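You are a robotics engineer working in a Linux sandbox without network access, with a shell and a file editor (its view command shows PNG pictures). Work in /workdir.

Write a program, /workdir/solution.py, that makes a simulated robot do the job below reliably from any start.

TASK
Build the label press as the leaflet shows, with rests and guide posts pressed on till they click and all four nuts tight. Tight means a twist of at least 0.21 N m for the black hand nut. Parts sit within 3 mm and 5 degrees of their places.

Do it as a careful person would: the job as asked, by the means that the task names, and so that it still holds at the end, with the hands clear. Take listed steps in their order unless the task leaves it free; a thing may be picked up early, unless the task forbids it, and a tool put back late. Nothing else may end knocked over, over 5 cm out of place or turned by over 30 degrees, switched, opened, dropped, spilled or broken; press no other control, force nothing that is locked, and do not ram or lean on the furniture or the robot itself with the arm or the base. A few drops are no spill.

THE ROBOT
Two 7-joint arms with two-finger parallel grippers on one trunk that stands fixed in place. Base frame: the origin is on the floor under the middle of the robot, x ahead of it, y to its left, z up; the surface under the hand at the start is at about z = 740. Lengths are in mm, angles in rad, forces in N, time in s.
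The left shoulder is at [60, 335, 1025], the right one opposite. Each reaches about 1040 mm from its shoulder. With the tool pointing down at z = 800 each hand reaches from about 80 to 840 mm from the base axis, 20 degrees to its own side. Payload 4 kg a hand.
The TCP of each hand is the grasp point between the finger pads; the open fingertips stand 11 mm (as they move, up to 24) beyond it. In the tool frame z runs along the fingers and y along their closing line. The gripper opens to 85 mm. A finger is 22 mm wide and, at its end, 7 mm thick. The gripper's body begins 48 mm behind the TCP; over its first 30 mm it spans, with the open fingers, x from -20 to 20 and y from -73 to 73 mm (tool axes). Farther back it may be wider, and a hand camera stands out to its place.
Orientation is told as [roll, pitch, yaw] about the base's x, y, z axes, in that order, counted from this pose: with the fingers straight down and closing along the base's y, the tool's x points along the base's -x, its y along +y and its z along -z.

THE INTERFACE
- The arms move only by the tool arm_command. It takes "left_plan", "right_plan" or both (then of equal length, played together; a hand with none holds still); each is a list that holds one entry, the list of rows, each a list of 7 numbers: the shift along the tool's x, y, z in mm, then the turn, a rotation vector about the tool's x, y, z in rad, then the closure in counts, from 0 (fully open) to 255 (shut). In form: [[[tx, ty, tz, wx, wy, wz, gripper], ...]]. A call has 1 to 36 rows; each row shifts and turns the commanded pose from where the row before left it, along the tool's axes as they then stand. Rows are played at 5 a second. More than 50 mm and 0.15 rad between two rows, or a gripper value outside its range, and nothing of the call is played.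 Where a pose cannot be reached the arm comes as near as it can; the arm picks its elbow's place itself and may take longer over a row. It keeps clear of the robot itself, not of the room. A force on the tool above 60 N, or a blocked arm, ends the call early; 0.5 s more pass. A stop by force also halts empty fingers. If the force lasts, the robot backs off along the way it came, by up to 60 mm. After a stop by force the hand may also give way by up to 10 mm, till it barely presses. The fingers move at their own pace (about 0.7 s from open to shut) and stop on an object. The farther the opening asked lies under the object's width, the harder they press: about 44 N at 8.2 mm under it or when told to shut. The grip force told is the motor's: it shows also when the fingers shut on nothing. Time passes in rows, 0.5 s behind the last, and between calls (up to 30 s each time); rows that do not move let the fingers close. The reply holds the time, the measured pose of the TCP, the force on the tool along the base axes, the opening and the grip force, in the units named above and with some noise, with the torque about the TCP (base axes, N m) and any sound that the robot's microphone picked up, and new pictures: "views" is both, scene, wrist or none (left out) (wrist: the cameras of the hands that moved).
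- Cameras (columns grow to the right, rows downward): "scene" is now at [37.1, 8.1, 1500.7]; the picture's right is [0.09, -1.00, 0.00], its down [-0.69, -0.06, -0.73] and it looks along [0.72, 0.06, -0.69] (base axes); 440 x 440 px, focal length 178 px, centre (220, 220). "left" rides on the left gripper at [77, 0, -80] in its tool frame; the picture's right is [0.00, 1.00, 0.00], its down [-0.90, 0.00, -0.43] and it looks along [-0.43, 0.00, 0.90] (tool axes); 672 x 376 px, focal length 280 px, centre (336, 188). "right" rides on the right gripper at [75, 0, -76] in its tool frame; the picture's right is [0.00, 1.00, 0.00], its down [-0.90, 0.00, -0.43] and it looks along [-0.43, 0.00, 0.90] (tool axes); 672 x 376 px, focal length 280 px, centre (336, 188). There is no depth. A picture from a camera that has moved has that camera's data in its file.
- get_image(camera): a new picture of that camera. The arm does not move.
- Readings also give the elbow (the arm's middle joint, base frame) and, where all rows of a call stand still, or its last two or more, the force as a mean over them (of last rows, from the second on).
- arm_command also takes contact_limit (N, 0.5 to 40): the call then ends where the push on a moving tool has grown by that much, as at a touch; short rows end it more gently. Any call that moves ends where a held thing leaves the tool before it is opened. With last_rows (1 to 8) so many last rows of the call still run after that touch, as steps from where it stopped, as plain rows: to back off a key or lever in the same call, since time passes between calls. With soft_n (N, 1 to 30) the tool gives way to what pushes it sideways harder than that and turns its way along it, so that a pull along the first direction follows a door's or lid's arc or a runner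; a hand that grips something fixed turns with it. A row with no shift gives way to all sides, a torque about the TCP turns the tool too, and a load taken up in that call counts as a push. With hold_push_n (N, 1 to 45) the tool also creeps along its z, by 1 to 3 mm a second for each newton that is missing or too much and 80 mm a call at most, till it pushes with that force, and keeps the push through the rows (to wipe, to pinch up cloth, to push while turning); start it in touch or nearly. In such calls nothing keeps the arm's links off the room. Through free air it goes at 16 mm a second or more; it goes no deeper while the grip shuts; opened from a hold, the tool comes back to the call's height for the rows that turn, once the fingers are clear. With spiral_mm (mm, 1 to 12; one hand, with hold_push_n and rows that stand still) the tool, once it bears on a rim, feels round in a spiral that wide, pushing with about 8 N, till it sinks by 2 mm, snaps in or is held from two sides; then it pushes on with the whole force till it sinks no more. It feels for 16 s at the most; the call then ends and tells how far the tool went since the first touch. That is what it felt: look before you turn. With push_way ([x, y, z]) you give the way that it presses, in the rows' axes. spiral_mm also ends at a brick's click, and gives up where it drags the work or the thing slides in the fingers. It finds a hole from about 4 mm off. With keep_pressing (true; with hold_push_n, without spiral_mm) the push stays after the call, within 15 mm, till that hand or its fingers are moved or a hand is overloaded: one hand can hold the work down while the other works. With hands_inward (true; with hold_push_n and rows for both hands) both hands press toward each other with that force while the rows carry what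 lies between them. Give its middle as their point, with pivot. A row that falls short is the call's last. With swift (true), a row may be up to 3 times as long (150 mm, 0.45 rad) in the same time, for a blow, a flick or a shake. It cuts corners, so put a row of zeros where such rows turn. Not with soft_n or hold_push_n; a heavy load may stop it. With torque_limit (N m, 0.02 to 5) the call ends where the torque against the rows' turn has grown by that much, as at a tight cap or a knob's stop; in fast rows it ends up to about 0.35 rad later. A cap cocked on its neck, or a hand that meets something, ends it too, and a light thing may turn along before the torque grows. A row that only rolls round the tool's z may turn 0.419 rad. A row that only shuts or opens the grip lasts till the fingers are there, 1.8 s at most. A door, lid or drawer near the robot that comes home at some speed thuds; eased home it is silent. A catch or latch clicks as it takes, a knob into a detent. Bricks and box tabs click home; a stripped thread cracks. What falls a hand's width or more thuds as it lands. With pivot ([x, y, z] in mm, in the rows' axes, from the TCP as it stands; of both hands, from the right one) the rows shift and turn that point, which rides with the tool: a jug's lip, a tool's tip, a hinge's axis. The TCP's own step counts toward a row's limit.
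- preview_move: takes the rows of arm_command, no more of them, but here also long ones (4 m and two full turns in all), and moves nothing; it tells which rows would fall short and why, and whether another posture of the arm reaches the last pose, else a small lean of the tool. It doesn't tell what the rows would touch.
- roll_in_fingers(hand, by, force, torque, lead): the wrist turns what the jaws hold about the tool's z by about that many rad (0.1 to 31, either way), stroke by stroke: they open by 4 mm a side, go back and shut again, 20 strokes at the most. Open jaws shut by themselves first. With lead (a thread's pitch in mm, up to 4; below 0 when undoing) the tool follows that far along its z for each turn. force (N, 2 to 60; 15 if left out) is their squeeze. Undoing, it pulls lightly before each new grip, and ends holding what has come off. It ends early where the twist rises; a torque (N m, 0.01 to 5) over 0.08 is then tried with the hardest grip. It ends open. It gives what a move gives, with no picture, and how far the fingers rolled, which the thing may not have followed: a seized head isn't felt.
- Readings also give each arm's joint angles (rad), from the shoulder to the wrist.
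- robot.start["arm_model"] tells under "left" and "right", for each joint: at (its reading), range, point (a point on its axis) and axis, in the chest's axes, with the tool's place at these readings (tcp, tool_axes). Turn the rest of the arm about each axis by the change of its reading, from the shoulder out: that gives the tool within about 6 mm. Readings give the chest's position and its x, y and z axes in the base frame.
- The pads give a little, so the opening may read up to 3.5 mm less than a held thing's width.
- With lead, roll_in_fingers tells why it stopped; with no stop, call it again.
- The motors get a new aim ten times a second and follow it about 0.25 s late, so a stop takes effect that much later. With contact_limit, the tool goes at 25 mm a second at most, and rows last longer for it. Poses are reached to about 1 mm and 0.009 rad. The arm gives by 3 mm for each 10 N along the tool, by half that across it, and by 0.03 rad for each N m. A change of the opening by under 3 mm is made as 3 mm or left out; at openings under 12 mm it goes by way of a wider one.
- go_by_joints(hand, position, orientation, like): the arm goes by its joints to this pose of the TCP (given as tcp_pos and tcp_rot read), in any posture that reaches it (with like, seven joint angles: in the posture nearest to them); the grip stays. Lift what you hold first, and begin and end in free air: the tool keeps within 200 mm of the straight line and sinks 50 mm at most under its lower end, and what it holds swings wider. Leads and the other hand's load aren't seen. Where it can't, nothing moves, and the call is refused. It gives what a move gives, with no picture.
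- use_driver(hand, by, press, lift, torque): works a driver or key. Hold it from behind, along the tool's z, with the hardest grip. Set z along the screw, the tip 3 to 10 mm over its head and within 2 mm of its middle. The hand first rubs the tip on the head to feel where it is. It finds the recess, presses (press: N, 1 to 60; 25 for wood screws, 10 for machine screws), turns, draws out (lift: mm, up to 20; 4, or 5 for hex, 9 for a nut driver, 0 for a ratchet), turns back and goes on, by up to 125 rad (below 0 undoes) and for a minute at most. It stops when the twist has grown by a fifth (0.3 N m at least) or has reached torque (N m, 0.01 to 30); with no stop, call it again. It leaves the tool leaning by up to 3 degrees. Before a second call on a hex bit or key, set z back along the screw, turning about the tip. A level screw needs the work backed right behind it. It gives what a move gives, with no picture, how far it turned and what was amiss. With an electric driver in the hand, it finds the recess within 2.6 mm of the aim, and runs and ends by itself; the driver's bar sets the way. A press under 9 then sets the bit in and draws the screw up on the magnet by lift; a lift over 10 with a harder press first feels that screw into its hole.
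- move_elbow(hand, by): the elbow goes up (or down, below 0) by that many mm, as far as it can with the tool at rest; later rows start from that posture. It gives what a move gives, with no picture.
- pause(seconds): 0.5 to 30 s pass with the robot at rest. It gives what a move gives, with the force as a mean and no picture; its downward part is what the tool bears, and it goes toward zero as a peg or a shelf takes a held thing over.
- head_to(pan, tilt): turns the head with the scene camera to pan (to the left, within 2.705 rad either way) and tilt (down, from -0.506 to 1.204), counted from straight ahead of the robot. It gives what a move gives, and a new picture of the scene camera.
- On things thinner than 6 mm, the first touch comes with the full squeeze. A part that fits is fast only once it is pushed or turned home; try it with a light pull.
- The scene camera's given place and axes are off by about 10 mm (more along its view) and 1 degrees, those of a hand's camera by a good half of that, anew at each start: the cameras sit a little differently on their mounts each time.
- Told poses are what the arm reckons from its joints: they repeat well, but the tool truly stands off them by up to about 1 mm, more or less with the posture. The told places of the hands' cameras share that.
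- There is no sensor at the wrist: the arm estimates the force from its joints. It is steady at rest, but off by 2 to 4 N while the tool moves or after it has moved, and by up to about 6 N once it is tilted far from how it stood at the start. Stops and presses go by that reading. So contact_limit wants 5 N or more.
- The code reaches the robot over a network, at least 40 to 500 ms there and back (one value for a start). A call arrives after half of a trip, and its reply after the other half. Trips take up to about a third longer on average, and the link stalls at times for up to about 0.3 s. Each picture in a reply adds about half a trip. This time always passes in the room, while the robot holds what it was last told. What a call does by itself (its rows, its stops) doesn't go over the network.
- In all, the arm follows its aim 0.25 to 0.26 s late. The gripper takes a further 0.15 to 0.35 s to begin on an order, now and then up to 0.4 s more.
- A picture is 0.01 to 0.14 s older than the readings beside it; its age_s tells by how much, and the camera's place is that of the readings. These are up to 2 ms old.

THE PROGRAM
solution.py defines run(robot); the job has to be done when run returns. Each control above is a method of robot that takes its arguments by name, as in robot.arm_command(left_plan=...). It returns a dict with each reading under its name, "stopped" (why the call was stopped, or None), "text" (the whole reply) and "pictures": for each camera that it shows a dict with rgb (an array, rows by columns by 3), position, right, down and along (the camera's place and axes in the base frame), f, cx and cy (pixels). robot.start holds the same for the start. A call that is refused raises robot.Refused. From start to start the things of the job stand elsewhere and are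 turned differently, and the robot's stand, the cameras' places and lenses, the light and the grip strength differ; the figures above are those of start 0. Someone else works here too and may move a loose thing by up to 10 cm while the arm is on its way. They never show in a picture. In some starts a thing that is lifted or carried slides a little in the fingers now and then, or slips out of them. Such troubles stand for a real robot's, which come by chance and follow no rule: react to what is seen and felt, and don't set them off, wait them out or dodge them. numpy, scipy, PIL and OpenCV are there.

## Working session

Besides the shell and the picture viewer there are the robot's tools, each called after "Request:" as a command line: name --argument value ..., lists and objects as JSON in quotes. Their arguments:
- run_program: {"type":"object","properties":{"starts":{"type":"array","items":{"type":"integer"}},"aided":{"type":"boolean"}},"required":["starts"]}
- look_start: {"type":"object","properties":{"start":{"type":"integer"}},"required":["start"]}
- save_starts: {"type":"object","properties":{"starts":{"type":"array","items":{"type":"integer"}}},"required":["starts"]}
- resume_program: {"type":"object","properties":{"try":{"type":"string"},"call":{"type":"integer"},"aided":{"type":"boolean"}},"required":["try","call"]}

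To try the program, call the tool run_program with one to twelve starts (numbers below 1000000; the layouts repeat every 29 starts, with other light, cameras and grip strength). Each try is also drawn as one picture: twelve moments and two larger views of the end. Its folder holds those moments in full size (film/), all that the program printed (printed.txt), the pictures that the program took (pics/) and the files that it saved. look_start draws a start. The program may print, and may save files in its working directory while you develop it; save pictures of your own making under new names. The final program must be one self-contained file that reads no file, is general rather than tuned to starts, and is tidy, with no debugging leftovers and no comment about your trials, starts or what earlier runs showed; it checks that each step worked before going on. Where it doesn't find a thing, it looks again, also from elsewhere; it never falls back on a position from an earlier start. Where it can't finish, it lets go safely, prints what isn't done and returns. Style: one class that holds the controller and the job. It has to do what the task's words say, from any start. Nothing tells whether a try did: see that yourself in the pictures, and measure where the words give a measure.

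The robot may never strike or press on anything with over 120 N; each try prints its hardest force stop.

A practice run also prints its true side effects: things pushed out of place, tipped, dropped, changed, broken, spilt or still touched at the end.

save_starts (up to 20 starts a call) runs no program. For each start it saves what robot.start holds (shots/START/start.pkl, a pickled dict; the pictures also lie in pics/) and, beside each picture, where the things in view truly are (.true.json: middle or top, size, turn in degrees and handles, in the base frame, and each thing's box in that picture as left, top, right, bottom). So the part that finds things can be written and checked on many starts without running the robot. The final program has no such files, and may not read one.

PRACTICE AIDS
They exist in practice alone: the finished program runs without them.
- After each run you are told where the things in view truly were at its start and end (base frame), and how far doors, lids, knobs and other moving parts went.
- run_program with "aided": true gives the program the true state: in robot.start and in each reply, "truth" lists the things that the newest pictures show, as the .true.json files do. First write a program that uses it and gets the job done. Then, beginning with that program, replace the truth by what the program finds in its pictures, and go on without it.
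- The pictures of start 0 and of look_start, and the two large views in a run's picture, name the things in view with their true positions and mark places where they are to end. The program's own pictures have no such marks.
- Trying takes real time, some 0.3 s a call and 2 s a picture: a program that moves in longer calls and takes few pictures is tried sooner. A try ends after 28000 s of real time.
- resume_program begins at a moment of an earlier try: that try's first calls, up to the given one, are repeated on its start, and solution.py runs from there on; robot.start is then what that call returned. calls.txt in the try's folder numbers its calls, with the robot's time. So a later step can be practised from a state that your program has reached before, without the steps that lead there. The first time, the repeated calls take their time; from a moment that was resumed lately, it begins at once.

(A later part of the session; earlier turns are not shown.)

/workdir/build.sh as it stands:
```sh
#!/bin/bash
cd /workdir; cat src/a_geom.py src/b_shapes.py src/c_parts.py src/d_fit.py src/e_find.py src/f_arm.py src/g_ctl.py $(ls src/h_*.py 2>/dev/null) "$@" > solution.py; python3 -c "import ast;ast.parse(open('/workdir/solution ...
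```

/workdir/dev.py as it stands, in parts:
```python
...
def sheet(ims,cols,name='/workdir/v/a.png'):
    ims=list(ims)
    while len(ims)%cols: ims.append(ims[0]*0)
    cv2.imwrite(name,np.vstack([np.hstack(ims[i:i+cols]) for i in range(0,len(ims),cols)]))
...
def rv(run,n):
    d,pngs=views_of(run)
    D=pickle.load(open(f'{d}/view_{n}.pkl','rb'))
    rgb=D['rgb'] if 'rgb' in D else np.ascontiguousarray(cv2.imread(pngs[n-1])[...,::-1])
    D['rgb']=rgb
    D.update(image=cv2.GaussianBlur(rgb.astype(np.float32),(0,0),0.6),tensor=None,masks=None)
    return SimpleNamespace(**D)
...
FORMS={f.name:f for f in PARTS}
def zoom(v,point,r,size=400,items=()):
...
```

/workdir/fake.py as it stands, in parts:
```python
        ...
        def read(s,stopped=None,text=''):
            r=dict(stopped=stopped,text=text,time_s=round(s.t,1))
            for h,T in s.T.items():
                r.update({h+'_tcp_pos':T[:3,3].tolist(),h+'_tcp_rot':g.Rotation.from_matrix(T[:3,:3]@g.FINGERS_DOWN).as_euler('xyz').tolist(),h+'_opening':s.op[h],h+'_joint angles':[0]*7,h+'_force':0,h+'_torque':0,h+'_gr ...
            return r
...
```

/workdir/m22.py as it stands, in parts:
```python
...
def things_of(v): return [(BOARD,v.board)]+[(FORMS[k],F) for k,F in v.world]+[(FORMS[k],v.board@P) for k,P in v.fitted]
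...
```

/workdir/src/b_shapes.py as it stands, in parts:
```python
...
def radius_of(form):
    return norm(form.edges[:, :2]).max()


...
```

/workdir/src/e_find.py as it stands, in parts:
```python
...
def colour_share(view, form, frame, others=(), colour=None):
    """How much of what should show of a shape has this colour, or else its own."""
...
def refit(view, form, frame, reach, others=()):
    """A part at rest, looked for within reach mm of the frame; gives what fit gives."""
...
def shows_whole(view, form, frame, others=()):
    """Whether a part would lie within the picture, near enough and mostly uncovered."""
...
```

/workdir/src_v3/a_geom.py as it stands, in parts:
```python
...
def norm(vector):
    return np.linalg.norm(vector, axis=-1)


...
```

```bash
cd /workdir && export OMP_NUM_THREADS=1 && python3 fake.py 3 '(1,)' '(0,1.57,0)' v 2>&1 | head -24 | cut -c1-220
```

```text
=== step 1 fit a white platen after call 35 t 0
pick white platen <566.9 247.9 740.0 | 0.0 -0.0 171.6> right cost 9.88 w 56 72 hd 82 lean 35
picked True
TROUBLE step 1 RuntimeError('the white platen slipped out of the fingers')
TROUBLE step 1 RuntimeError('the white platen slipped out of the fingers')
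clear_hands
stand_up white platen <650.6 121.2 793.5 | 0.0 90.0 178.5>
put_down white platen <610.0 -350.0 768.0 | 0.0 90.0 10.0> right w 9.04 tool <613.0 -340.9 786.2 | 180.0 -25.0 -80.0>
stand_up white platen <610.0 -350.0 768.0 | 0.0 90.0 10.0>
put_down white platen <585.0 275.0 768.0 | -0.0 90.0 10.0> left w 9.04 tool <586.8 290.9 780.9 | 180.0 -50.0 -80.0>
stand_up white platen <585.0 275.0 768.0 | -0.0 90.0 10.0>
put_down white platen <610.0 -350.0 768.0 | 0.0 90.0 -170.0> right w 9.04 tool <602.9 -335.6 780.9 | 180.0 -50.0 -80.0>
stand_up white platen <610.0 -350.0 768.0 | 0.0 90.0 -170.0>
put_down white platen <585.0 250.0 768.0 | 0.0 90.0 -10.0> left w 9.04 tool <586.8 234.1 780.9 | 180.0 -50.0 80.0>
stand_up white platen <585.0 250.0 768.0 | 0.0 90.0 -10.0>
put_down white platen <610.0 -350.0 768.0 | 0.0 90.0 -170.0> right w 9.04 tool <604.1 -342.4 786.2 | 180.0 -25.0 -80.0>
stand_up white platen <610.0 -350.0 768.0 | 0.0 90.0 -170.0>
put_down white platen <585.0 250.0 768.0 | 0.0 90.0 -10.0> left w 9.04 tool <586.8 234.1 780.9 | 180.0 -50.0 80.0>
stand_up white platen <585.0 250.0 768.0 | 0.0 90.0 -10.0>
put_down white platen <610.0 -350.0 768.0 | 0.0 90.0 -170.0> right w 9.04 tool <604.1 -342.4 786.2 | 180.0 -25.0 -80.0>
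stand_up white platen <610.0 -350.0 768.0 | 0.0 90.0 -170.0>
put_down white platen <585.0 250.0 768.0 | 0.0 90.0 -10.0> left w 9.04 tool <586.8 234.1 780.9 | 180.0 -50.0 80.0>
stand_up white platen <585.0 250.0 768.0 | 0.0 90.0 -10.0>
put_down white platen <610.0 -350.0 768.0 | 0.0 90.0 -170.0> right w 9.04 tool <604.1 -342.4 786.2 | 180.0 -25.0 -80.0>
```

```bash
cd /workdir && ./build.sh devwrap.py t_slip.py
```

```text
(no output)
```

Request:
run_program --starts '[110,111,112,113,114,115,116,117]' --aided true

```text
start 110: the program ran to its end; ended at 3550 s after 1623 calls; force stops 0; side effects: none; picture: runs/020_start110/film.png
truly, at the start (base frame, mm): press board middle [741.0, 20.0, 776.0], turned -85.0 degrees; white platen middle [587.0, 252.0, 745.0], turned -75.0 degrees; hinge bar middle [893.0, -270.0, 759.0], turned -69.0 degrees; printing screen middle [773.0, 293.0, 750.0], turned -92.0 degrees; brass strip middle [563.0, -4.0, 745.0], turned -75.0 degrees; blue bearing block middle [765.0, -164.0, 750.0], turned -117.0 degrees; yellow bearing top middle [724.0, -335.0, 747.0], turned -89.0 degrees; blue bearing block middle [715.0, -258.0, 750.0], turned -82.0 degrees; yellow bearing top middle [754.0, -425.0, 747.0], turned -77.0 degrees; red rubber rest middle [630.0, 338.0, 746.0], turned -94.0 degrees; red rubber rest middle [696.0, 443.0, 746.0], turned -90.0 degrees; white guide post middle [554.0, 108.0, 755.0], turned -66.0 degrees; white guide post middle [601.0, -152.0, 755.0], turned -56.0 degrees; black hand nut middle [646.0, -216.0, 748.0], turned -88.0 degrees; black hand nut middle [635.0, -285.0, 748.0], turned -103.0 degrees; black hand nut middle [553.0, -255.0, 748.0], turned -95.0 degrees
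truly, at the end (base frame, mm): press board middle [741.0, 20.0, 776.0], turned -85.0 degrees; white platen middle [711.0, 18.0, 771.0], turned -86.0 degrees; hinge bar middle [893.0, -270.0, 759.0], turned -69.0 degrees; printing screen middle [773.0, 293.0, 750.0], turned -92.0 degrees; brass strip middle [560.0, 275.0, 745.0], turned -90.0 degrees; blue bearing block middle [758.0, -199.0, 750.0], turned -90.0 degrees; yellow bearing top middle [724.0, -335.0, 747.0], turned -89.0 degrees; blue bearing block middle [715.0, -258.0, 750.0], turned -82.0 degrees; yellow bearing top middle [754.0, -425.0, 747.0], turned -77.0 degrees; red rubber rest middle [642.0, 72.0, 772.0], turned -122.0 degrees; red rubber rest middle [665.0, 89.0, 772.0], turned -131.0 degrees; white guide post middle [663.0, 120.0, 781.0], turned -75.0 degrees; white guide post middle [680.0, -91.0, 782.0], turned -56.0 degrees; black hand nut middle [646.0, -216.0, 748.0], turned -88.0 degrees; black hand nut middle [635.0, -285.0, 748.0], turned -103.0 degrees; black hand nut middle [553.0, -255.0, 748.0], turned -95.0 degrees
TROUBLE step 3 RuntimeError('the red rubber rest slipped out of the fingers')
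TROUBLE step 3 RuntimeError('a red rubber rest could not be picked up')
TROUBLE step 3 RuntimeError('a red rubber rest could not be picked up')
GIVEN UP 'a red rubber rest could not be picked up'
TROUBLE step 5 RuntimeError('the white guide post slipped out of the fingers')
TROUBLE step 5 RuntimeError('a white guide post could not be picked up')
TROUBLE step 5 RuntimeError('a white guide post could not be picked up')
GIVEN UP 'a white guide post could not be picked up'
TROUBLE step 6 RuntimeError('the board cannot be gripped')
TROUBLE step 6 RuntimeError('the board cannot be gripped')
GIVEN UP 'the board cannot be gripped'
Stopped: 'the board cannot be gripped'. Not done: fit a blue bearing block, fit a blue bearing block, fit a hinge bar, fit a yellow bearing top, fit a yellow bearing top, fit a black hand nut, fit a black hand nut, fit a printing screen, fit a brass strip, fit a black hand nut, fit a black hand nut, slide the press back.
calls 1623 t 3550.00

start 111: the program ran to its end; ended at 5468 s after 2456 calls; force stops 0; side effects: none; picture: runs/020_start111/film.png
truly, at the start (base frame, mm): press board middle [808.0, 6.0, 776.0], turned -81.0 degrees; white platen middle [599.0, 237.0, 745.0], turned -121.0 degrees; hinge bar middle [856.0, -289.0, 759.0], turned -107.0 degrees; printing screen middle [790.0, 317.0, 750.0], turned -86.0 degrees; brass strip middle [642.0, 33.0, 745.0], turned -91.0 degrees; blue bearing block middle [734.0, -207.0, 750.0], turned -105.0 degrees; yellow bearing top middle [738.0, -335.0, 747.0], turned -91.0 degrees; blue bearing block middle [746.0, -268.0, 750.0], turned -85.0 degrees; yellow bearing top middle [737.0, -386.0, 747.0], turned -99.0 degrees; red rubber rest middle [562.0,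 346.0, 746.0], turned -100.0 degrees; red rubber rest middle [631.0, 336.0, 746.0], turned -65.0 degrees; white guide post middle [588.0, 85.0, 755.0], turned -97.0 degrees; white guide post middle [580.0, -56.0, 755.0], turned -60.0 degrees; black hand nut middle [666.0, -196.0, 748.0], turned -94.0 degrees; black hand nut middle [667.0, -285.0, 748.0], turned -65.0 degrees; black hand nut middle [555.0, -219.0, 748.0], turned -122.0 degrees
truly, at the end (base frame, mm): press board middle [611.0, 1.0, 776.0], turned -89.0 degrees; hinge bar middle [683.0, 2.0, 799.0], turned -89.0 degrees; printing screen middle [598.0, 1.0, 797.0], turned -89.0 degrees; brass strip middle [677.0, 2.0, 802.0], turned -89.0 degrees; yellow bearing top middle [694.0, 114.0, 793.0], turned -89.0 degrees; yellow bearing top middle [697.0, -110.0, 793.0], turned -89.0 degrees; black hand nut middle [718.0, -110.0, 808.0], turned -127.0 degrees; black hand nut middle [647.0, -195.0, 748.0], turned -106.0 degrees; black hand nut middle [715.0, 114.0, 808.0], turned -135.0 degrees; black hand nut middle [685.0, 94.0, 805.0], turned 111.0 degrees
TROUBLE step 2 RuntimeError('the red rubber rest slipped out of the fingers')
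TROUBLE step 5 RuntimeError('the white guide post slipped out of the fingers')
TROUBLE step 5 RuntimeError('a white guide post could not be picked up')
TROUBLE step 5 RuntimeError('a white guide post could not be picked up')
GIVEN UP 'a white guide post could not be picked up'
TROUBLE step 9 RuntimeError('the yellow bearing top slipped out of the fingers')
TROUBLE step 9 RuntimeError('the yellow bearing top slipped out of the fingers')
TROUBLE step 10 RuntimeError('the yellow bearing top slipped out of the fingers')
TROUBLE step 11 RuntimeError('the black hand nut slipped out of the fingers')
TROUBLE step 12 RuntimeError('the black hand nut slipped out of the fingers')
TROUBLE step 15 RuntimeError('the black hand nut slipped out of the fingers')
TROUBLE step 15 RuntimeError('the black hand nut slipped out of the fingers')
TROUBLE step 15 RuntimeError('a black hand nut cannot be found')
TROUBLE step 15 RuntimeError('a black hand nut cannot be found')
GIVEN UP 'a black hand nut cannot be found'
TROUBLE step 16 RuntimeError('the black hand nut slipped out of the fingers')
TROUBLE step 16 RuntimeError('a black hand nut cannot be found')
TROUBLE step 16 RuntimeError('a black hand nut cannot be found')
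GIVEN UP 'a black hand nut cannot be found'
Stopped: 'a black hand nut cannot be found'. Not done: fit a black hand nut, slide the press back.
calls 2456 t 5468.30

start 112: the program ran to its end; ended at 4324 s after 1591 calls; force stops 0; side effects: none; picture: runs/020_start112/film.png
truly, at the start (base frame, mm): press board middle [775.0, 17.0, 776.0], turned -82.0 degrees; white platen middle [582.0, 257.0, 745.0], turned -86.0 degrees; hinge bar middle [862.0, -282.0, 759.0], turned -108.0 degrees; printing screen middle [793.0, 289.0, 750.0], turned -97.0 degrees; brass strip middle [583.0, -8.0, 745.0], turned -109.0 degrees; blue bearing block middle [750.0, -216.0, 750.0], turned -83.0 degrees; yellow bearing top middle [746.0, -340.0, 747.0], turned -87.0 degrees; blue bearing block middle [718.0, -269.0, 750.0], turned -76.0 degrees; yellow bearing top middle [751.0, -408.0, 747.0], turned -81.0 degrees; red rubber rest middle [586.0, 347.0, 746.0], turned -65.0 degrees; red rubber rest middle [675.0, 446.0, 746.0], turned -51.0 degrees; white guide post middle [579.0, 102.0, 755.0], turned -85.0 degrees; white guide post middle [590.0, -122.0, 755.0], turned -111.0 degrees; black hand nut middle [668.0, -199.0, 748.0], turned -69.0 degrees; black hand nut middle [614.0, -226.0, 748.0], turned -95.0 degrees; black hand nut middle [664.0, -319.0, 748.0], turned -96.0 degrees
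truly, at the end (base frame, mm): press board middle [606.0, 0.0, 776.0], turned -89.0 degrees; hinge bar middle [678.0, 1.0, 799.0], turned -89.0 degrees; printing screen middle [595.0, 0.0, 788.0], turned -89.0 degrees; brass strip middle [586.0, 251.0, 745.0], turned -90.0 degrees; yellow bearing top middle [689.0, 112.0, 793.0], turned -90.0 degrees; yellow bearing top middle [693.0, -110.0, 793.0], turned 91.0 degrees; white guide post middle [535.0, 104.0, 781.0], turned -95.0 degrees; black hand nut middle [711.0, 113.0, 808.0], turned -69.0 degrees; black hand nut middle [613.0, -226.0, 748.0], turned -95.0 degrees; black hand nut middle [714.0, -111.0, 815.0], turned -83.0 degrees; black hand nut middle [600.0, -150.0, 748.0], turned 149.0 degrees
TROUBLE step 3 RuntimeError('the red rubber rest slipped out of the fingers')
TROUBLE step 3 RuntimeError('the red rubber rest slipped out of the fingers')
TROUBLE step 4 RuntimeError('the white guide post slipped out of the fingers')
TROUBLE step 5 RuntimeError('the white guide post slipped out of the fingers')
TROUBLE step 5 RuntimeError('a white guide post could not be picked up')
TROUBLE step 8 RuntimeError('the hinge bar slipped out of the fingers')
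TROUBLE step 8 RuntimeError('the hinge bar slipped out of the fingers')
TROUBLE step 9 RuntimeError('the yellow bearing top slipped out of the fingers')
TROUBLE step 11 RuntimeError('the black hand nut slipped out of the fingers')
TROUBLE step 11 RuntimeError('a black hand nut cannot be found')
TROUBLE step 11 RuntimeError('a black hand nut cannot be found')
GIVEN UP 'a black hand nut cannot be found'
TROUBLE step 13 RuntimeError('the printing screen slipped out of the fingers')
TROUBLE step 14 RuntimeError('a brass strip could not be picked up')
TROUBLE step 14 RuntimeError('a brass strip could not be picked up')
GIVEN UP 'a brass strip could not be picked up'
TROUBLE step 15 RuntimeError('the black hand nut slipped out of the fingers')
TROUBLE step 15 RuntimeError('a black hand nut cannot be found')
TROUBLE step 15 RuntimeError('a black hand nut cannot be found')
GIVEN UP 'a black hand nut cannot be found'
Stopped: 'a black hand nut cannot be found'. Not done: fit a black hand nut, fit a black hand nut, slide the press back.
calls 1591 t 4323.80

start 113: the program ran to its end; ended at 4084 s after 2034 calls; force stops 0; side effects: none; picture: runs/020_start113/film.png
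truly, at the start (base frame, mm): press board middle [786.0, -28.0, 776.0], turned -90.0 degrees; white platen middle [577.0, 215.0, 745.0], turned -101.0 degrees; hinge bar middle [836.0, -334.0, 759.0], turned -99.0 degrees; printing screen middle [772.0, 263.0, 750.0], turned -92.0 degrees; brass strip middle [625.0, 57.0, 745.0], turned -88.0 degrees; blue bearing block middle [739.0, -193.0, 750.0], turned -86.0 degrees; yellow bearing top middle [729.0, -331.0, 747.0], turned -101.0 degrees; blue bearing block middle [715.0, -273.0, 750.0], turned -83.0 degrees; yellow bearing top middle [721.0, -404.0, 747.0], turned -67.0 degrees; red rubber rest middle [591.0, 337.0, 746.0], turned -123.0 degrees; red rubber rest middle [650.0, 430.0, 746.0], turned -102.0 degrees; white guide post middle [576.0, 107.0, 755.0], turned -75.0 degrees; white guide post middle [574.0, -19.0, 755.0], turned -101.0 degrees; black hand nut middle [613.0, -197.0, 748.0], turned -83.0 degrees; black hand nut middle [625.0, -249.0, 748.0], turned -77.0 degrees; black hand nut middle [550.0, -250.0, 748.0], turned -68.0 degrees
truly, at the end (base frame, mm): press board middle [786.0, -28.0, 776.0], turned -90.0 degrees; white platen middle [757.0, -28.0, 771.0], turned -90.0 degrees; hinge bar middle [836.0, -334.0, 759.0], turned -99.0 degrees; printing screen middle [772.0, 263.0, 750.0], turned -92.0 degrees; brass strip middle [606.0, 137.0, 745.0], turned -86.0 degrees; blue bearing block middle [739.0, -193.0, 750.0], turned -86.0 degrees; yellow bearing top middle [729.0, -331.0, 747.0], turned -101.0 degrees; blue bearing block middle [715.0, -273.0, 750.0], turned -83.0 degrees; yellow bearing top middle [721.0, -404.0, 747.0], turned -67.0 degrees; red rubber rest middle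 [691.0, 32.0, 772.0], turned -154.0 degrees; red rubber rest middle [684.0, 1.0, 772.0], turned -134.0 degrees; white guide post middle [716.0, -134.0, 782.0], turned -83.0 degrees; white guide post middle [716.0, 77.0, 781.0], turned -101.0 degrees; black hand nut middle [613.0, -197.0, 748.0], turned -83.0 degrees; black hand nut middle [625.0, -249.0, 748.0], turned -77.0 degrees; black hand nut middle [550.0, -250.0, 748.0], turned -68.0 degrees
TROUBLE step 1 RuntimeError('the white platen slipped out of the fingers')
TROUBLE step 3 RuntimeError('the red rubber rest slipped out of the fingers')
TROUBLE step 3 RuntimeError('a red rubber rest could not be picked up')
TROUBLE step 3 RuntimeError('a red rubber rest could not be picked up')
GIVEN UP 'a red rubber rest could not be picked up'
TROUBLE step 5 RuntimeError('the white guide post slipped out of the fingers')
TROUBLE step 5 RuntimeError('a white guide post could not be picked up')
TROUBLE step 5 RuntimeError('a white guide post could not be picked up')
GIVEN UP 'a white guide post could not be picked up'
TROUBLE step 6 Refused('row 1 steps farther than a row can; nothing moved')
TROUBLE step 6 Refused('row 1 steps farther than a row can; nothing moved')
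TROUBLE step 6 Refused('row 1 steps farther than a row can; nothing moved')
TROUBLE step 6 Refused('row 1 steps farther than a row can; nothing moved')
TROUBLE step 6 Refused('row 1 steps farther than a row can; nothing moved')
TROUBLE step 6 Refused('row 1 steps farther than a row can; nothing moved')
Stopped: row 1 steps farther than a row can; nothing moved. Not done: fit a blue bearing block, fit a blue bearing block, fit a hinge bar, fit a yellow bearing top, fit a yellow bearing top, fit a black hand nut, fit a black hand nut, fit a printing screen, fit a brass strip, fit a black hand nut, fit a black hand nut, slide the press back.
calls 2034 t 4084.00

start 114: the program ran to its end; ended at 12537 s after 5617 calls; force stops 0; side effects: none; picture: runs/020_start114/film.png
truly, at the start (base frame, mm): press board middle [799.0, 24.0, 776.0], turned -92.0 degrees; white platen middle [580.0, 227.0, 745.0], turned -77.0 degrees; hinge bar middle [885.0, -329.0, 759.0], turned -95.0 degrees; printing screen middle [780.0, 322.0, 750.0], turned -95.0 degrees; brass strip middle [569.0, 6.0, 745.0], turned -103.0 degrees; blue bearing block middle [771.0, -151.0, 750.0], turned -97.0 degrees; yellow bearing top middle [767.0, -315.0, 747.0], turned -113.0 degrees; blue bearing block middle [753.0, -233.0, 750.0], turned -59.0 degrees; yellow bearing top middle [719.0, -371.0, 747.0], turned -103.0 degrees; red rubber rest middle [644.0, 251.0, 746.0], turned -98.0 degrees; red rubber rest middle [611.0, 419.0, 746.0], turned -68.0 degrees; white guide post middle [635.0, 27.0, 755.0], turned -107.0 degrees; white guide post middle [690.0, -244.0, 755.0], turned -123.0 degrees; black hand nut middle [566.0, -189.0, 748.0], turned -99.0 degrees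; black hand nut middle [682.0, -169.0, 748.0], turned -87.0 degrees; black hand nut middle [618.0, -211.0, 748.0], turned -77.0 degrees
truly, at the end (base frame, mm): press board middle [641.0, 11.0, 776.0], turned -90.0 degrees; white platen middle [606.0, 107.0, 771.0], turned -83.0 degrees; hinge bar middle [885.0, -329.0, 759.0], turned -95.0 degrees; printing screen middle [780.0, 322.0, 750.0], turned -95.0 degrees; brass strip middle [561.0, -324.0, 745.0], turned -90.0 degrees; blue bearing block middle [680.0, -139.0, 750.0], turned -89.0 degrees; yellow bearing top middle [767.0, -315.0, 747.0], turned -113.0 degrees; blue bearing block middle [727.0, 124.0, 776.0], turned -90.0 degrees; yellow bearing top middle [719.0, -371.0, 747.0], turned -103.0 degrees; red rubber rest middle [546.0, -49.0, 772.0], turned -122.0 degrees; red rubber rest middle [546.0, 71.0, 772.0], turned -109.0 degrees; white guide post middle [627.0, 50.0, 781.0], turned -97.0 degrees; white guide post middle [572.0, -95.0, 781.0], turned -108.0 degrees; black hand nut middle [566.0, -189.0, 748.0], turned -99.0 degrees; black hand nut middle [680.0, -174.0, 748.0], turned -90.0 degrees; black hand nut middle [618.0, -211.0, 748.0], turned -77.0 degrees
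TROUBLE step 1 RuntimeError('the white platen slipped out of the fingers')
TROUBLE step 1 RuntimeError('the white platen slipped out of the fingers')
TROUBLE step 1 RuntimeError('a white platen could not be picked up')
TROUBLE step 1 RuntimeError('a white platen could not be picked up')
GIVEN UP 'a white platen could not be picked up'
TROUBLE step 4 RuntimeError('the white guide post slipped out of the fingers')
TROUBLE step 4 RuntimeError('a white guide post could not be picked up')
TROUBLE step 4 RuntimeError('a white guide post cannot be found')
TROUBLE step 4 RuntimeError('a white guide post could not be picked up')
GIVEN UP 'a white guide post could not be picked up'
TROUBLE step 6 RuntimeError('the blue bearing block slipped out of the fingers')
TROUBLE step 7 RuntimeError('the blue bearing block slipped out of the fingers')
TROUBLE step 7 Refused('row 1 steps farther than a row can; nothing moved')
TROUBLE step 7 RuntimeError('the blue bearing block slipped out of the fingers')
TROUBLE step 7 RuntimeError('the blue bearing block does not sit in its place')
TROUBLE step 7 RuntimeError('a blue bearing block could not be picked up')
TROUBLE step 7 RuntimeError('a blue bearing block could not be picked up')
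GIVEN UP 'a blue bearing block could not be picked up'
Stopped: 'a blue bearing block could not be picked up'. Not done: fit a blue bearing block, fit a hinge bar, fit a yellow bearing top, fit a yellow bearing top, fit a black hand nut, fit a black hand nut, fit a printing screen, fit a brass strip, fit a black hand nut, fit a black hand nut, slide the press back.
calls 5617 t 12536.90

start 115: the program ran to its end; ended at 2560 s after 1191 calls; force stops 0; side effects: none; picture: runs/020_start115/film.png
truly, at the start (base frame, mm): press board middle [797.0, -9.0, 776.0], turned -89.0 degrees; white platen middle [596.0, 246.0, 745.0], turned -101.0 degrees; hinge bar middle [825.0, -310.0, 759.0], turned -89.0 degrees; printing screen middle [784.0, 253.0, 750.0], turned -97.0 degrees; brass strip middle [552.0, 4.0, 745.0], turned -79.0 degrees; blue bearing block middle [730.0, -214.0, 750.0], turned -101.0 degrees; yellow bearing top middle [720.0, -334.0, 747.0], turned -83.0 degrees; blue bearing block middle [746.0, -267.0, 750.0], turned -76.0 degrees; yellow bearing top middle [714.0, -410.0, 747.0], turned -86.0 degrees; red rubber rest middle [690.0, 401.0, 746.0], turned -65.0 degrees; red rubber rest middle [650.0, 389.0, 746.0], turned -94.0 degrees; white guide post middle [542.0, 109.0, 755.0], turned -89.0 degrees; white guide post middle [591.0, -140.0, 755.0], turned -57.0 degrees; black hand nut middle [571.0, -191.0, 748.0], turned -85.0 degrees; black hand nut middle [625.0, -190.0, 748.0], turned -85.0 degrees; black hand nut middle [577.0, -301.0, 748.0], turned -52.0 degrees
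truly, at the end (base frame, mm): press board middle [642.0, -10.0, 776.0], turned -89.0 degrees; white platen middle [612.0, -10.0, 771.0], turned -90.0 degrees; hinge bar middle [715.0, -7.0, 799.0], turned -89.0 degrees; printing screen middle [784.0, 253.0, 750.0], turned -97.0 degrees; brass strip middle [560.0, 428.0, 745.0], turned 90.0 degrees; blue bearing block middle [729.0, -121.0, 776.0], turned -91.0 degrees; yellow bearing top middle [804.0, -63.0, 747.0], turned -24.0 degrees; blue bearing block middle [726.0, 104.0, 776.0], turned -90.0 degrees; yellow bearing top middle [835.0, 50.0, 747.0], turned -89.0 degrees; red rubber rest middle [548.0, -71.0, 772.0], turned -110.0 degrees; red rubber rest middle [546.0, 49.0, 772.0], turned -121.0 degrees; white guide post middle [573.0, -116.0, 781.0], turned -102.0 degrees; white guide post middle [571.0, 95.0, 781.0], turned -44.0 degrees; black hand nut middle [571.0, -191.0, 748.0], turned -85.0 degrees; black hand nut middle [625.0, -190.0, 748.0], turned -85.0 degrees; black hand nut middle [577.0, -301.0, 748.0], turned -52.0 degrees
TROUBLE step 1 RuntimeError('the white platen slipped out of the fingers')
TROUBLE step 2 RuntimeError('the red rubber rest slipped out of the fingers')
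TROUBLE step 8 RuntimeError('the hinge bar slipped out of the fingers')
TROUBLE step 8 RuntimeError('the hinge bar is not in the fingers as it should be')
TROUBLE clearing Refused('row 1 steps farther than a row can; nothing moved')
TROUBLE step 8 RuntimeError('the hinge bar slipped out of the fingers')
TROUBLE step 8 RuntimeError('a hinge bar cannot be found')
TROUBLE step 8 RuntimeError('a hinge bar cannot be found')
GIVEN UP 'a hinge bar cannot be found'
TROUBLE step 9 RuntimeError('the board is not where it was')
TROUBLE step 9 Refused('row 1 steps farther than a row can; nothing moved')
TROUBLE step 9 RuntimeError('the yellow bearing top slipped out of the fingers')
TROUBLE step 9 RuntimeError('the board is not where it was')
GIVEN UP 'the board is not where it was'
TROUBLE step 10 RuntimeError('the right arm met something on its way')
TROUBLE step 10 RuntimeError('the yellow bearing top slipped out of the fingers')
TROUBLE step 10 RuntimeError('a yellow bearing top could not be picked up')
TROUBLE step 10 RuntimeError('a yellow bearing top could not be picked up')
GIVEN UP 'a yellow bearing top could not be picked up'
Stopped: 'a yellow bearing top could not be picked up'. Not done: fit a yellow bearing top, fit a black hand nut, fit a black hand nut, fit a printing screen, fit a brass strip, fit a black hand nut, fit a black hand nut, slide the press back.
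calls 1191 t 2560.20

start 116: the program ran to its end; ended at 3537 s after 1603 calls; force stops 0; side effects: none; picture: runs/020_start116/film.png
truly, at the start (base frame, mm): press board middle [798.0, -8.0, 776.0], turned -87.0 degrees; white platen middle [570.0, 260.0, 745.0], turned -80.0 degrees; hinge bar middle [847.0, -337.0, 759.0], turned -88.0 degrees; printing screen middle [775.0, 325.0, 750.0], turned -88.0 degrees; brass strip middle [595.0, -3.0, 745.0], turned -66.0 degrees; blue bearing block middle [738.0, -208.0, 750.0], turned -88.0 degrees; yellow bearing top middle [764.0, -329.0, 747.0], turned -100.0 degrees; blue bearing block middle [751.0, -277.0, 750.0], turned -84.0 degrees; yellow bearing top middle [715.0, -398.0, 747.0], turned -83.0 degrees; red rubber rest middle [568.0, 344.0, 746.0], turned -73.0 degrees; red rubber rest middle [618.0, 365.0, 746.0], turned -102.0 degrees; white guide post middle [591.0, 153.0, 755.0], turned -108.0 degrees; white guide post middle [552.0, -130.0, 755.0], turned -68.0 degrees; black hand nut middle [606.0, -202.0, 748.0], turned -77.0 degrees; black hand nut middle [677.0, -271.0, 748.0], turned -92.0 degrees; black hand nut middle [685.0, -327.0, 748.0], turned -108.0 degrees
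truly, at the end (base frame, mm): press board middle [608.0, 0.0, 776.0], turned -90.0 degrees; hinge bar middle [680.0, 0.0, 799.0], turned -89.0 degrees; printing screen middle [597.0, -1.0, 788.0], turned -90.0 degrees; brass strip middle [585.0, 250.0, 745.0], turned -90.0 degrees; yellow bearing top middle [695.0, -112.0, 793.0], turned -90.0 degrees; blue bearing block middle [692.0, 113.0, 776.0], turned -89.0 degrees; yellow bearing top middle [692.0, 112.0, 793.0], turned -89.0 degrees; white guide post middle [537.0, 105.0, 781.0], turned -127.0 degrees; black hand nut middle [780.0, 160.0, 748.0], turned -18.0 degrees; black hand nut middle [677.0, -271.0, 748.0], turned -92.0 degrees; black hand nut middle [715.0, -111.0, 808.0], turned -125.0 degrees; black hand nut middle [631.0, -387.0, 748.0], turned -63.0 degrees
TROUBLE step 1 RuntimeError('the white platen slipped out of the fingers')
TROUBLE step 4 RuntimeError('the white guide post slipped out of the fingers')
TROUBLE step 7 RuntimeError('the blue bearing block slipped out of the fingers')
TROUBLE step 7 RuntimeError('a blue bearing block could not be picked up')
TROUBLE step 7 RuntimeError('a blue bearing block could not be picked up')
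GIVEN UP 'a blue bearing block could not be picked up'
TROUBLE step 9 RuntimeError('the yellow bearing top slipped out of the fingers')
TROUBLE step 12 RuntimeError('the black hand nut slipped out of the fingers')
TROUBLE step 12 RuntimeError('a black hand nut cannot be found')
TROUBLE step 12 RuntimeError('a black hand nut cannot be found')
GIVEN UP 'a black hand nut cannot be found'
TROUBLE step 14 RuntimeError('a brass strip could not be picked up')
TROUBLE step 14 Refused('row 1 steps farther than a row can; nothing moved')
TROUBLE step 14 RuntimeError('a brass strip could not be picked up')
GIVEN UP 'a brass strip could not be picked up'
Stopped: 'a brass strip could not be picked up'. Not done: fit a brass strip, fit a black hand nut, fit a black hand nut, slide the press back.
calls 1603 t 3537.10

start 117: the program ran to its end; ended at 2509 s after 1058 calls; force stops 0; side effects: none; picture: runs/020_start117/film.png
truly, at the start (base frame, mm): press board middle [766.0, 15.0, 776.0], turned -79.0 degrees; white platen middle [635.0, 258.0, 745.0], turned -80.0 degrees; hinge bar middle [864.0, -340.0, 759.0], turned -78.0 degrees; printing screen middle [797.0, 315.0, 750.0], turned -82.0 degrees; brass strip middle [574.0, 20.0, 745.0], turned -85.0 degrees; blue bearing block middle [719.0, -213.0, 750.0], turned -81.0 degrees; yellow bearing top middle [752.0, -328.0, 747.0], turned -84.0 degrees; blue bearing block middle [722.0, -272.0, 750.0], turned -83.0 degrees; yellow bearing top middle [726.0, -409.0, 747.0], turned -109.0 degrees; red rubber rest middle [655.0, 341.0, 746.0], turned -89.0 degrees; red rubber rest middle [568.0, 356.0, 746.0], turned -110.0 degrees; white guide post middle [569.0, 123.0, 755.0], turned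 -96.0 degrees; white guide post middle [549.0, -84.0, 755.0], turned -78.0 degrees; black hand nut middle [588.0, -212.0, 748.0], turned -76.0 degrees; black hand nut middle [648.0, -278.0, 748.0], turned -105.0 degrees; black hand nut middle [625.0, -332.0, 748.0], turned -121.0 degrees
truly, at the end (base frame, mm): press board middle [766.0, 15.0, 776.0], turned -79.0 degrees; white platen middle [736.0, 10.0, 771.0], turned -79.0 degrees; hinge bar middle [864.0, -340.0, 759.0], turned -78.0 degrees; printing screen middle [797.0, 315.0, 750.0], turned -82.0 degrees; brass strip middle [574.0, 20.0, 745.0], turned -85.0 degrees; blue bearing block middle [719.0, -213.0, 750.0], turned -81.0 degrees; yellow bearing top middle [752.0, -328.0, 747.0], turned -84.0 degrees; blue bearing block middle [722.0, -272.0, 750.0], turned -83.0 degrees; yellow bearing top middle [726.0, -409.0, 747.0], turned -109.0 degrees; red rubber rest middle [661.0, 55.0, 772.0], turned -108.0 degrees; red rubber rest middle [684.0, -62.0, 772.0], turned -134.0 degrees; white guide post middle [718.0, -102.0, 782.0], turned -87.0 degrees; white guide post middle [676.0, 105.0, 781.0], turned -2.0 degrees; black hand nut middle [588.0, -212.0, 748.0], turned -76.0 degrees; black hand nut middle [648.0, -278.0, 748.0], turned -105.0 degrees; black hand nut middle [625.0, -332.0, 748.0], turned -121.0 degrees
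TROUBLE step 1 RuntimeError('the white platen slipped out of the fingers')
TROUBLE step 3 RuntimeError('the red rubber rest slipped out of the fingers')
TROUBLE step 4 RuntimeError('the white guide post slipped out of the fingers')
TROUBLE step 5 RuntimeError('the white guide post slipped out of the fingers')
TROUBLE step 5 RuntimeError('a white guide post lies where it cannot be gripped')
TROUBLE step 5 RuntimeError('a white guide post lies where it cannot be gripped')
GIVEN UP 'a white guide post lies where it cannot be gripped'
TROUBLE step 6 RuntimeError('the board could not be moved')
TROUBLE step 6 RuntimeError('the board could not be moved')
GIVEN UP 'the board could not be moved'
TROUBLE step 7 RuntimeError('the board cannot be gripped')
TROUBLE step 7 RuntimeError('the board cannot be gripped')
GIVEN UP 'the board cannot be gripped'
Stopped: 'the board cannot be gripped'. Not done: fit a blue bearing block, fit a hinge bar, fit a yellow bearing top, fit a yellow bearing top, fit a black hand nut, fit a black hand nut, fit a printing screen, fit a brass strip, fit a black hand nut, fit a black hand nut, slide the press back.
calls 1058 t 2508.50
```

```bash
cd /workdir; cat ev.py; grep -v "^  #\|^  File\|^    \|^Trace" runs/020_start112/log.txt | awk '/=== step 14/,/=== step 15/' | cut -c1-200 | head -30
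```

```text
# recovery events of a run with the truth beside each close look
import sys,re,pickle,numpy as np
run=sys.argv[1]; N=int(sys.argv[2]) if len(sys.argv)>2 else 30; n=0
skip=int(sys.argv[3]) if len(sys.argv)>3 else 0
def tr(view,name,near):
    for k in (1,0,2,3,-1):
        try: T=pickle.load(open(f'/workdir/runs/{run}/view_{view+k}.pkl','rb'))['truth']
        except Exception: continue
        T=[t for t in (T or []) if t['name']==name and np.hypot(*(np.array(t['centre'][:2])-near))<90]
        if T: return [(t['centre'],t['yaw'],t['tilt']) for t in T]
for l in open(f'/workdir/runs/{run}/log.txt'):
    l=l.rstrip()
    if l.startswith(('INJECT','closely','stand_up','put_down','TROUBLE','picked False')):
        if l.startswith('TROUBLE') and 'slipped' in l: continue
        if l.startswith('closely'):
            m=re.match(r'closely (.*) \[\s*(\S+)\s+(\S+).*views (\d+) -> (.*) cpu',l)
            l=f'closely {m[1].split()[-1]} v{m[4]} at {float(m[2]):.0f},{float(m[3]):.0f} -> {m[5]}  TRUE {tr(int(m[4]),m[1],np.array([float(m[2]),float(m[3])]))}'
        n+=1
        if n>skip: print(l[:190])
        if n>=N+skip: break
=== step 14 fit a brass strip after call 960 t 2670.30
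pick brass strip <584.3 250.0 740.0 | 0.0 0.0 179.8> right cost 8.53 w 19 35 hd 90 lean 25
  take_in strip:[584.0, 250.0]->None
picked False
find brass strip [584.32 250.03 740.  ] fallen False
  take_in strip:None->[584.0, 250.0]
found <584.3 250.4 740.0 | -0.0 0.0 -0.1>
pick brass strip <584.3 250.4 740.0 | -0.0 0.0 -0.1> right cost 8.60 w 19 35 hd 90 lean 25
  take_in strip:[584.0, 250.0]->None
picked False
find brass strip [584.33 250.4  739.97] fallen False
  take_in strip:None->[584.0, 250.0]
found <584.4 250.3 740.0 | -0.0 -0.0 -0.1>
pick brass strip <584.4 250.3 740.0 | -0.0 -0.0 -0.1> right cost 8.59 w 19 35 hd 90 lean 25
  take_in strip:[584.0, 250.0]->None
picked False
find brass strip [584.4  250.32 739.97] fallen False
  take_in strip:None->[584.0, 250.0]
found <584.3 250.3 740.0 | -0.0 0.0 -0.1>
pick brass strip <584.3 250.3 740.0 | -0.0 0.0 -0.1> right cost 8.58 w 19 35 hd 90 lean 25
  take_in strip:[584.0, 250.0]->None
picked False
find brass strip [584.3  250.33 739.97] fallen False
  take_in strip:None->[584.0, 250.0]
found <584.3 250.3 740.0 | 0.0 -0.0 -0.1>
pick brass strip <584.3 250.3 740.0 | 0.0 -0.0 -0.1> right cost 8.60 w 19 35 hd 90 lean 25
  take_in strip:[584.0, 250.0]->None
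picked False
find brass strip [584.34 250.34 739.96] fallen False
  take_in strip:None->[584.0, 250.0]
```

```bash
cd /workdir && grep -v "^  #\|^  File\|^    \|^Trace" runs/020_start110/log.txt | awk '/=== step 3/,/=== step 4/' | cut -c1-200 | head -40
```

```text
=== step 3 fit a red rubber rest after call 68 t 162.30
pick red rubber rest <697.5 440.8 740.0 | -0.0 -0.0 0.0> left cost 1.46 w 18 34 hd 15 lean 25
  touch 10 left -0.23
picked True
INJECT red rubber rest row 18 of 30
TROUBLE step 3 RuntimeError('the red rubber rest slipped out of the fingers')
RuntimeError: the red rubber rest slipped out of the fingers

clear_hands
  board <741.4 17.7 765.9 | -0.1 0.0 4.5> share 0.86 558.60
find red rubber rest [660.18  48.78 790.28] fallen True
closely red rubber rest [666.  93. 755.] views 26 -> <666.3 89.0 764.7 | 0.0 0.0 153.2> cpu 3.63
found <666.3 89.0 764.7 | 0.0 0.0 153.2>
pick red rubber rest <666.3 89.0 764.7 | 0.0 0.0 153.2> right cost 11.75 w 18 34 hd 63 lean 35
  take_in rest:[666.0, 89.0]->None
picked False
find red rubber rest [666.29  88.95 764.73] fallen False
closely red rubber rest [666.   88.5 755. ] views 45 -> <666.2 89.1 764.6 | 0.0 0.0 -67.3> cpu 3.42
found <666.2 89.1 764.6 | 0.0 0.0 -67.3>
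pick red rubber rest <666.2 89.1 764.6 | 0.0 0.0 -67.3> right cost 11.17 w 18 34 hd 68 lean 12
  take_in rest:[666.0, 89.0]->None
picked False
find red rubber rest [666.2   89.08 764.6 ] fallen False
closely red rubber rest [666.  90. 755.] views 64 -> <666.1 89.1 764.4 | 0.0 -0.0 50.1> cpu 3.53
found <666.1 89.1 764.4 | 0.0 -0.0 50.1>
pick red rubber rest <666.1 89.1 764.4 | 0.0 -0.0 50.1> right cost 21.15 w 18 34 hd 65 lean 25
  take_in rest:[666.0, 89.0]->None
picked False
find red rubber rest [666.14  89.09 764.44] fallen False
closely red rubber rest [666.  90. 755.] views 83 -> <666.2 89.1 764.4 | 0.0 0.0 -174.2> cpu 3.49
found <666.2 89.1 764.4 | 0.0 0.0 -174.2>
pick red rubber rest <666.2 89.1 764.4 | 0.0 0.0 -174.2> right cost 21.18 w 18 34 hd 66 lean 25
  take_in rest:[666.0, 89.0]->None
picked False
find red rubber rest [666.22  89.12 764.43] fallen False
closely red rubber rest [666.  90. 755.] views 102 -> <666.4 89.1 764.5 | 0.0 0.0 -54.7> cpu 3.79
found <666.4 89.1 764.5 | 0.0 0.0 -54.7>
pick red rubber rest <666.4 89.1 764.5 | 0.0 0.0 -54.7> right cost 21.03 w 18 34 hd 65 lean 25
  take_in rest:[666.0, 89.0]->None
picked False
```

```bash
cd /workdir && cat > m27.py <<'E'
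# lookout views in which the wanted part was lost
import sys,re
exec(open('/workdir/m22.py').read().split("if __name__")[0])
ims=[]; seen=set()
for f in sorted(glob.glob(f'/workdir/runs/{sys.argv[1]}/log.txt')):
    run=f.split('/')[-2]; L=open(f).read().split('\n'); cur=None
    for l in L:
        m=re.match(r'pick (.*) <(\S+) (\S+)',l)
        if m: cur=(m[1],np.array([float(m[2]),float(m[3])])); lost=False; hd=l.split('hd')[1]
        m=re.match(r'  #\d+ view (\d+)',l)
        if m: n=int(m[1])
        if cur and l.startswith('  take_in') and 'None' in l: lost=l
        if l.startswith('picked'):
            key=(run,cur[0],*(cur[1]//15))
            if 'False' in l and key not in seen:
                seen.add(key); v=rv(run,n); form=FORMS[cur[0]]; th=things_of(v)
                i=min((i for i,t in enumerate(th) if t[0] is form),key=lambda i:norm(th[i][1][:2,3]-cur[1])); F=th.pop(i)[1]
                G,sh,c=refit(v,form,F,7,th)
                T=[(t['centre'],t['tilt']) for t in v.truth or [] if t['name']==cur[0] and norm(np.array(t['centre'][:2])-cur[1])<30]
                print(run[4:],'v',n,cur[0].split()[-1],F[:3,3].round(),hd,'sh %.2f n %.0f whole %d colour %.2f'%(sh,c,shows_whole(v,form,G,th),colour_share(v,form,G,th)),T,lost and lost[10:70])
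                ims.append(zoom(v,F[:3,3],max(45,2.2*radius_of(form)),260,[(form,G)]))
            cur=None
sheet(ims,5)
E
python3 m27.py '020_*'
```

```text
start110 v 30 rest [666.  89. 765.]  63 lean 35 sh 0.95 n 34 whole 0 colour 0.78 [([642.0, 72.0, 772.0], 0), ([666.0, 91.0, 772.0], 0)] rest:[666.0, 89.0]->None
start110 v 328 post [681. -91. 766.]  22 lean 25 sh 0.67 n 58 whole 0 colour 0.40 [([680.0, -91.0, 782.0], 0)] post:[681.0, -91.0]->None
start111 v 49 post [ 734. -101.  765.]  -34 lean 25 sh 0.99 n 56 whole 0 colour 0.56 [([736.0, -102.0, 781.0], 0)] post:[734.0, -101.0]->None
start112 v 62 post [609. 324. 740.]  -3 lean 25 sh 0.97 n 59 whole 1 colour 0.20 [([611.0, 326.0, 755.0], 0)] post:[609.0, 324.0]->None
start112 v 349 strip [584. 250. 740.]  90 lean 25 sh 0.99 n 149 whole 0 colour 0.95 [([586.0, 251.0, 745.0], 0)] strip:[584.0, 250.0]->None
start112 v 371 strip [586. 235. 740.]  90 lean 25 sh 0.84 n 168 whole 0 colour 0.86 [([586.0, 251.0, 745.0], 0)] strip:[586.0, 235.0]->None
start113 v 58 rest [683.   2. 764.]  39 lean 25 sh 0.87 n 25 whole 0 colour 0.89 [([684.0, 1.0, 772.0], 0)] rest:[683.0, 2.0]->None
start113 v 127 rest [683.  -0. 764.]  -22 lean 25 sh 1.00 n 25 whole 0 colour 0.87 [([684.0, 1.0, 772.0], 0)] rest:[683.0, -0.0]->None
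start113 v 513 post [ 716. -135.  766.]  12 lean 25 sh 0.65 n 58 whole 0 colour 0.24 [([716.0, -134.0, 782.0], 0)] post:[716.0, -135.0]->None
start114 v 39 platen [607. 101. 766.]  96 lean 35 sh 0.99 n 64 whole 0 colour 0.90 [([608.0, 102.0, 771.0], 0)] platen:[607.0, 101.0]->None
start114 v 412 post [626.  50. 765.]  31 lean 25 sh 1.00 n 55 whole 0 colour 0.54 [([627.0, 50.0, 781.0], 0)] post:[626.0, 50.0]->None
start114 v 2365 block [ 679. -140.  740.]  91 lean 35 sh 0.95 n 90 whole 1 colour 0.69 [([680.0, -139.0, 750.0], 0)] False
start115 v 121 bar [739. -80. 789.]  -6 lean 48 sh 0.59 n 156 whole 1 colour 0.87 [([727.0, -76.0, 809.0], 42)] bar:[739.0, -80.0]->None
start115 v 349 top [804. -62. 740.]  66 lean 35 sh 0.99 n 68 whole 1 colour 0.78 [([804.0, -63.0, 747.0], 0)] False
start116 v 100 block [ 694. -111.  765.]  -0 lean 25 sh 0.98 n 67 whole 0 colour 0.64 [([694.0, -112.0, 776.0], 0)] block:[694.0, -111.0]->None
start116 v 591 strip [585. 249. 741.]  90 lean 25 sh 0.99 n 117 whole 0 colour 0.91 [([585.0, 250.0, 745.0], 0)] strip:[585.0, 249.0]->None
start116 v 593 strip [585. 248. 740.]  90 lean 25 sh 0.99 n 131 whole 0 colour 0.92 [([585.0, 250.0, 745.0], 0)] strip:[585.0, 248.0]->None
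start116 v 600 strip [585. 227. 740.]  90 lean 25 sh 0.73 n 162 whole 0 colour 0.82 [([585.0, 250.0, 745.0], 0)] strip:[585.0, 227.0]->None
start117 v 65 post [ 611. -451.  740.]  -8 lean 25 sh 0.97 n 58 whole 1 colour 0.12 [([610.0, -451.0, 755.0], 0)] post:[611.0, -451.0]->None
start117 v 91 post [ 718. -102.  766.]  -37 lean 25 sh 0.97 n 57 whole 0 colour 0.62 [([718.0, -102.0, 782.0], 0)] post:[718.0, -102.0]->None
start117 v 357 strip [574.  19. 739.]  95 lean 25 sh 0.99 n 108 whole 0 colour 0.93 [([574.0, 20.0, 745.0], 0)] strip:[574.0, 19.0]->None
```

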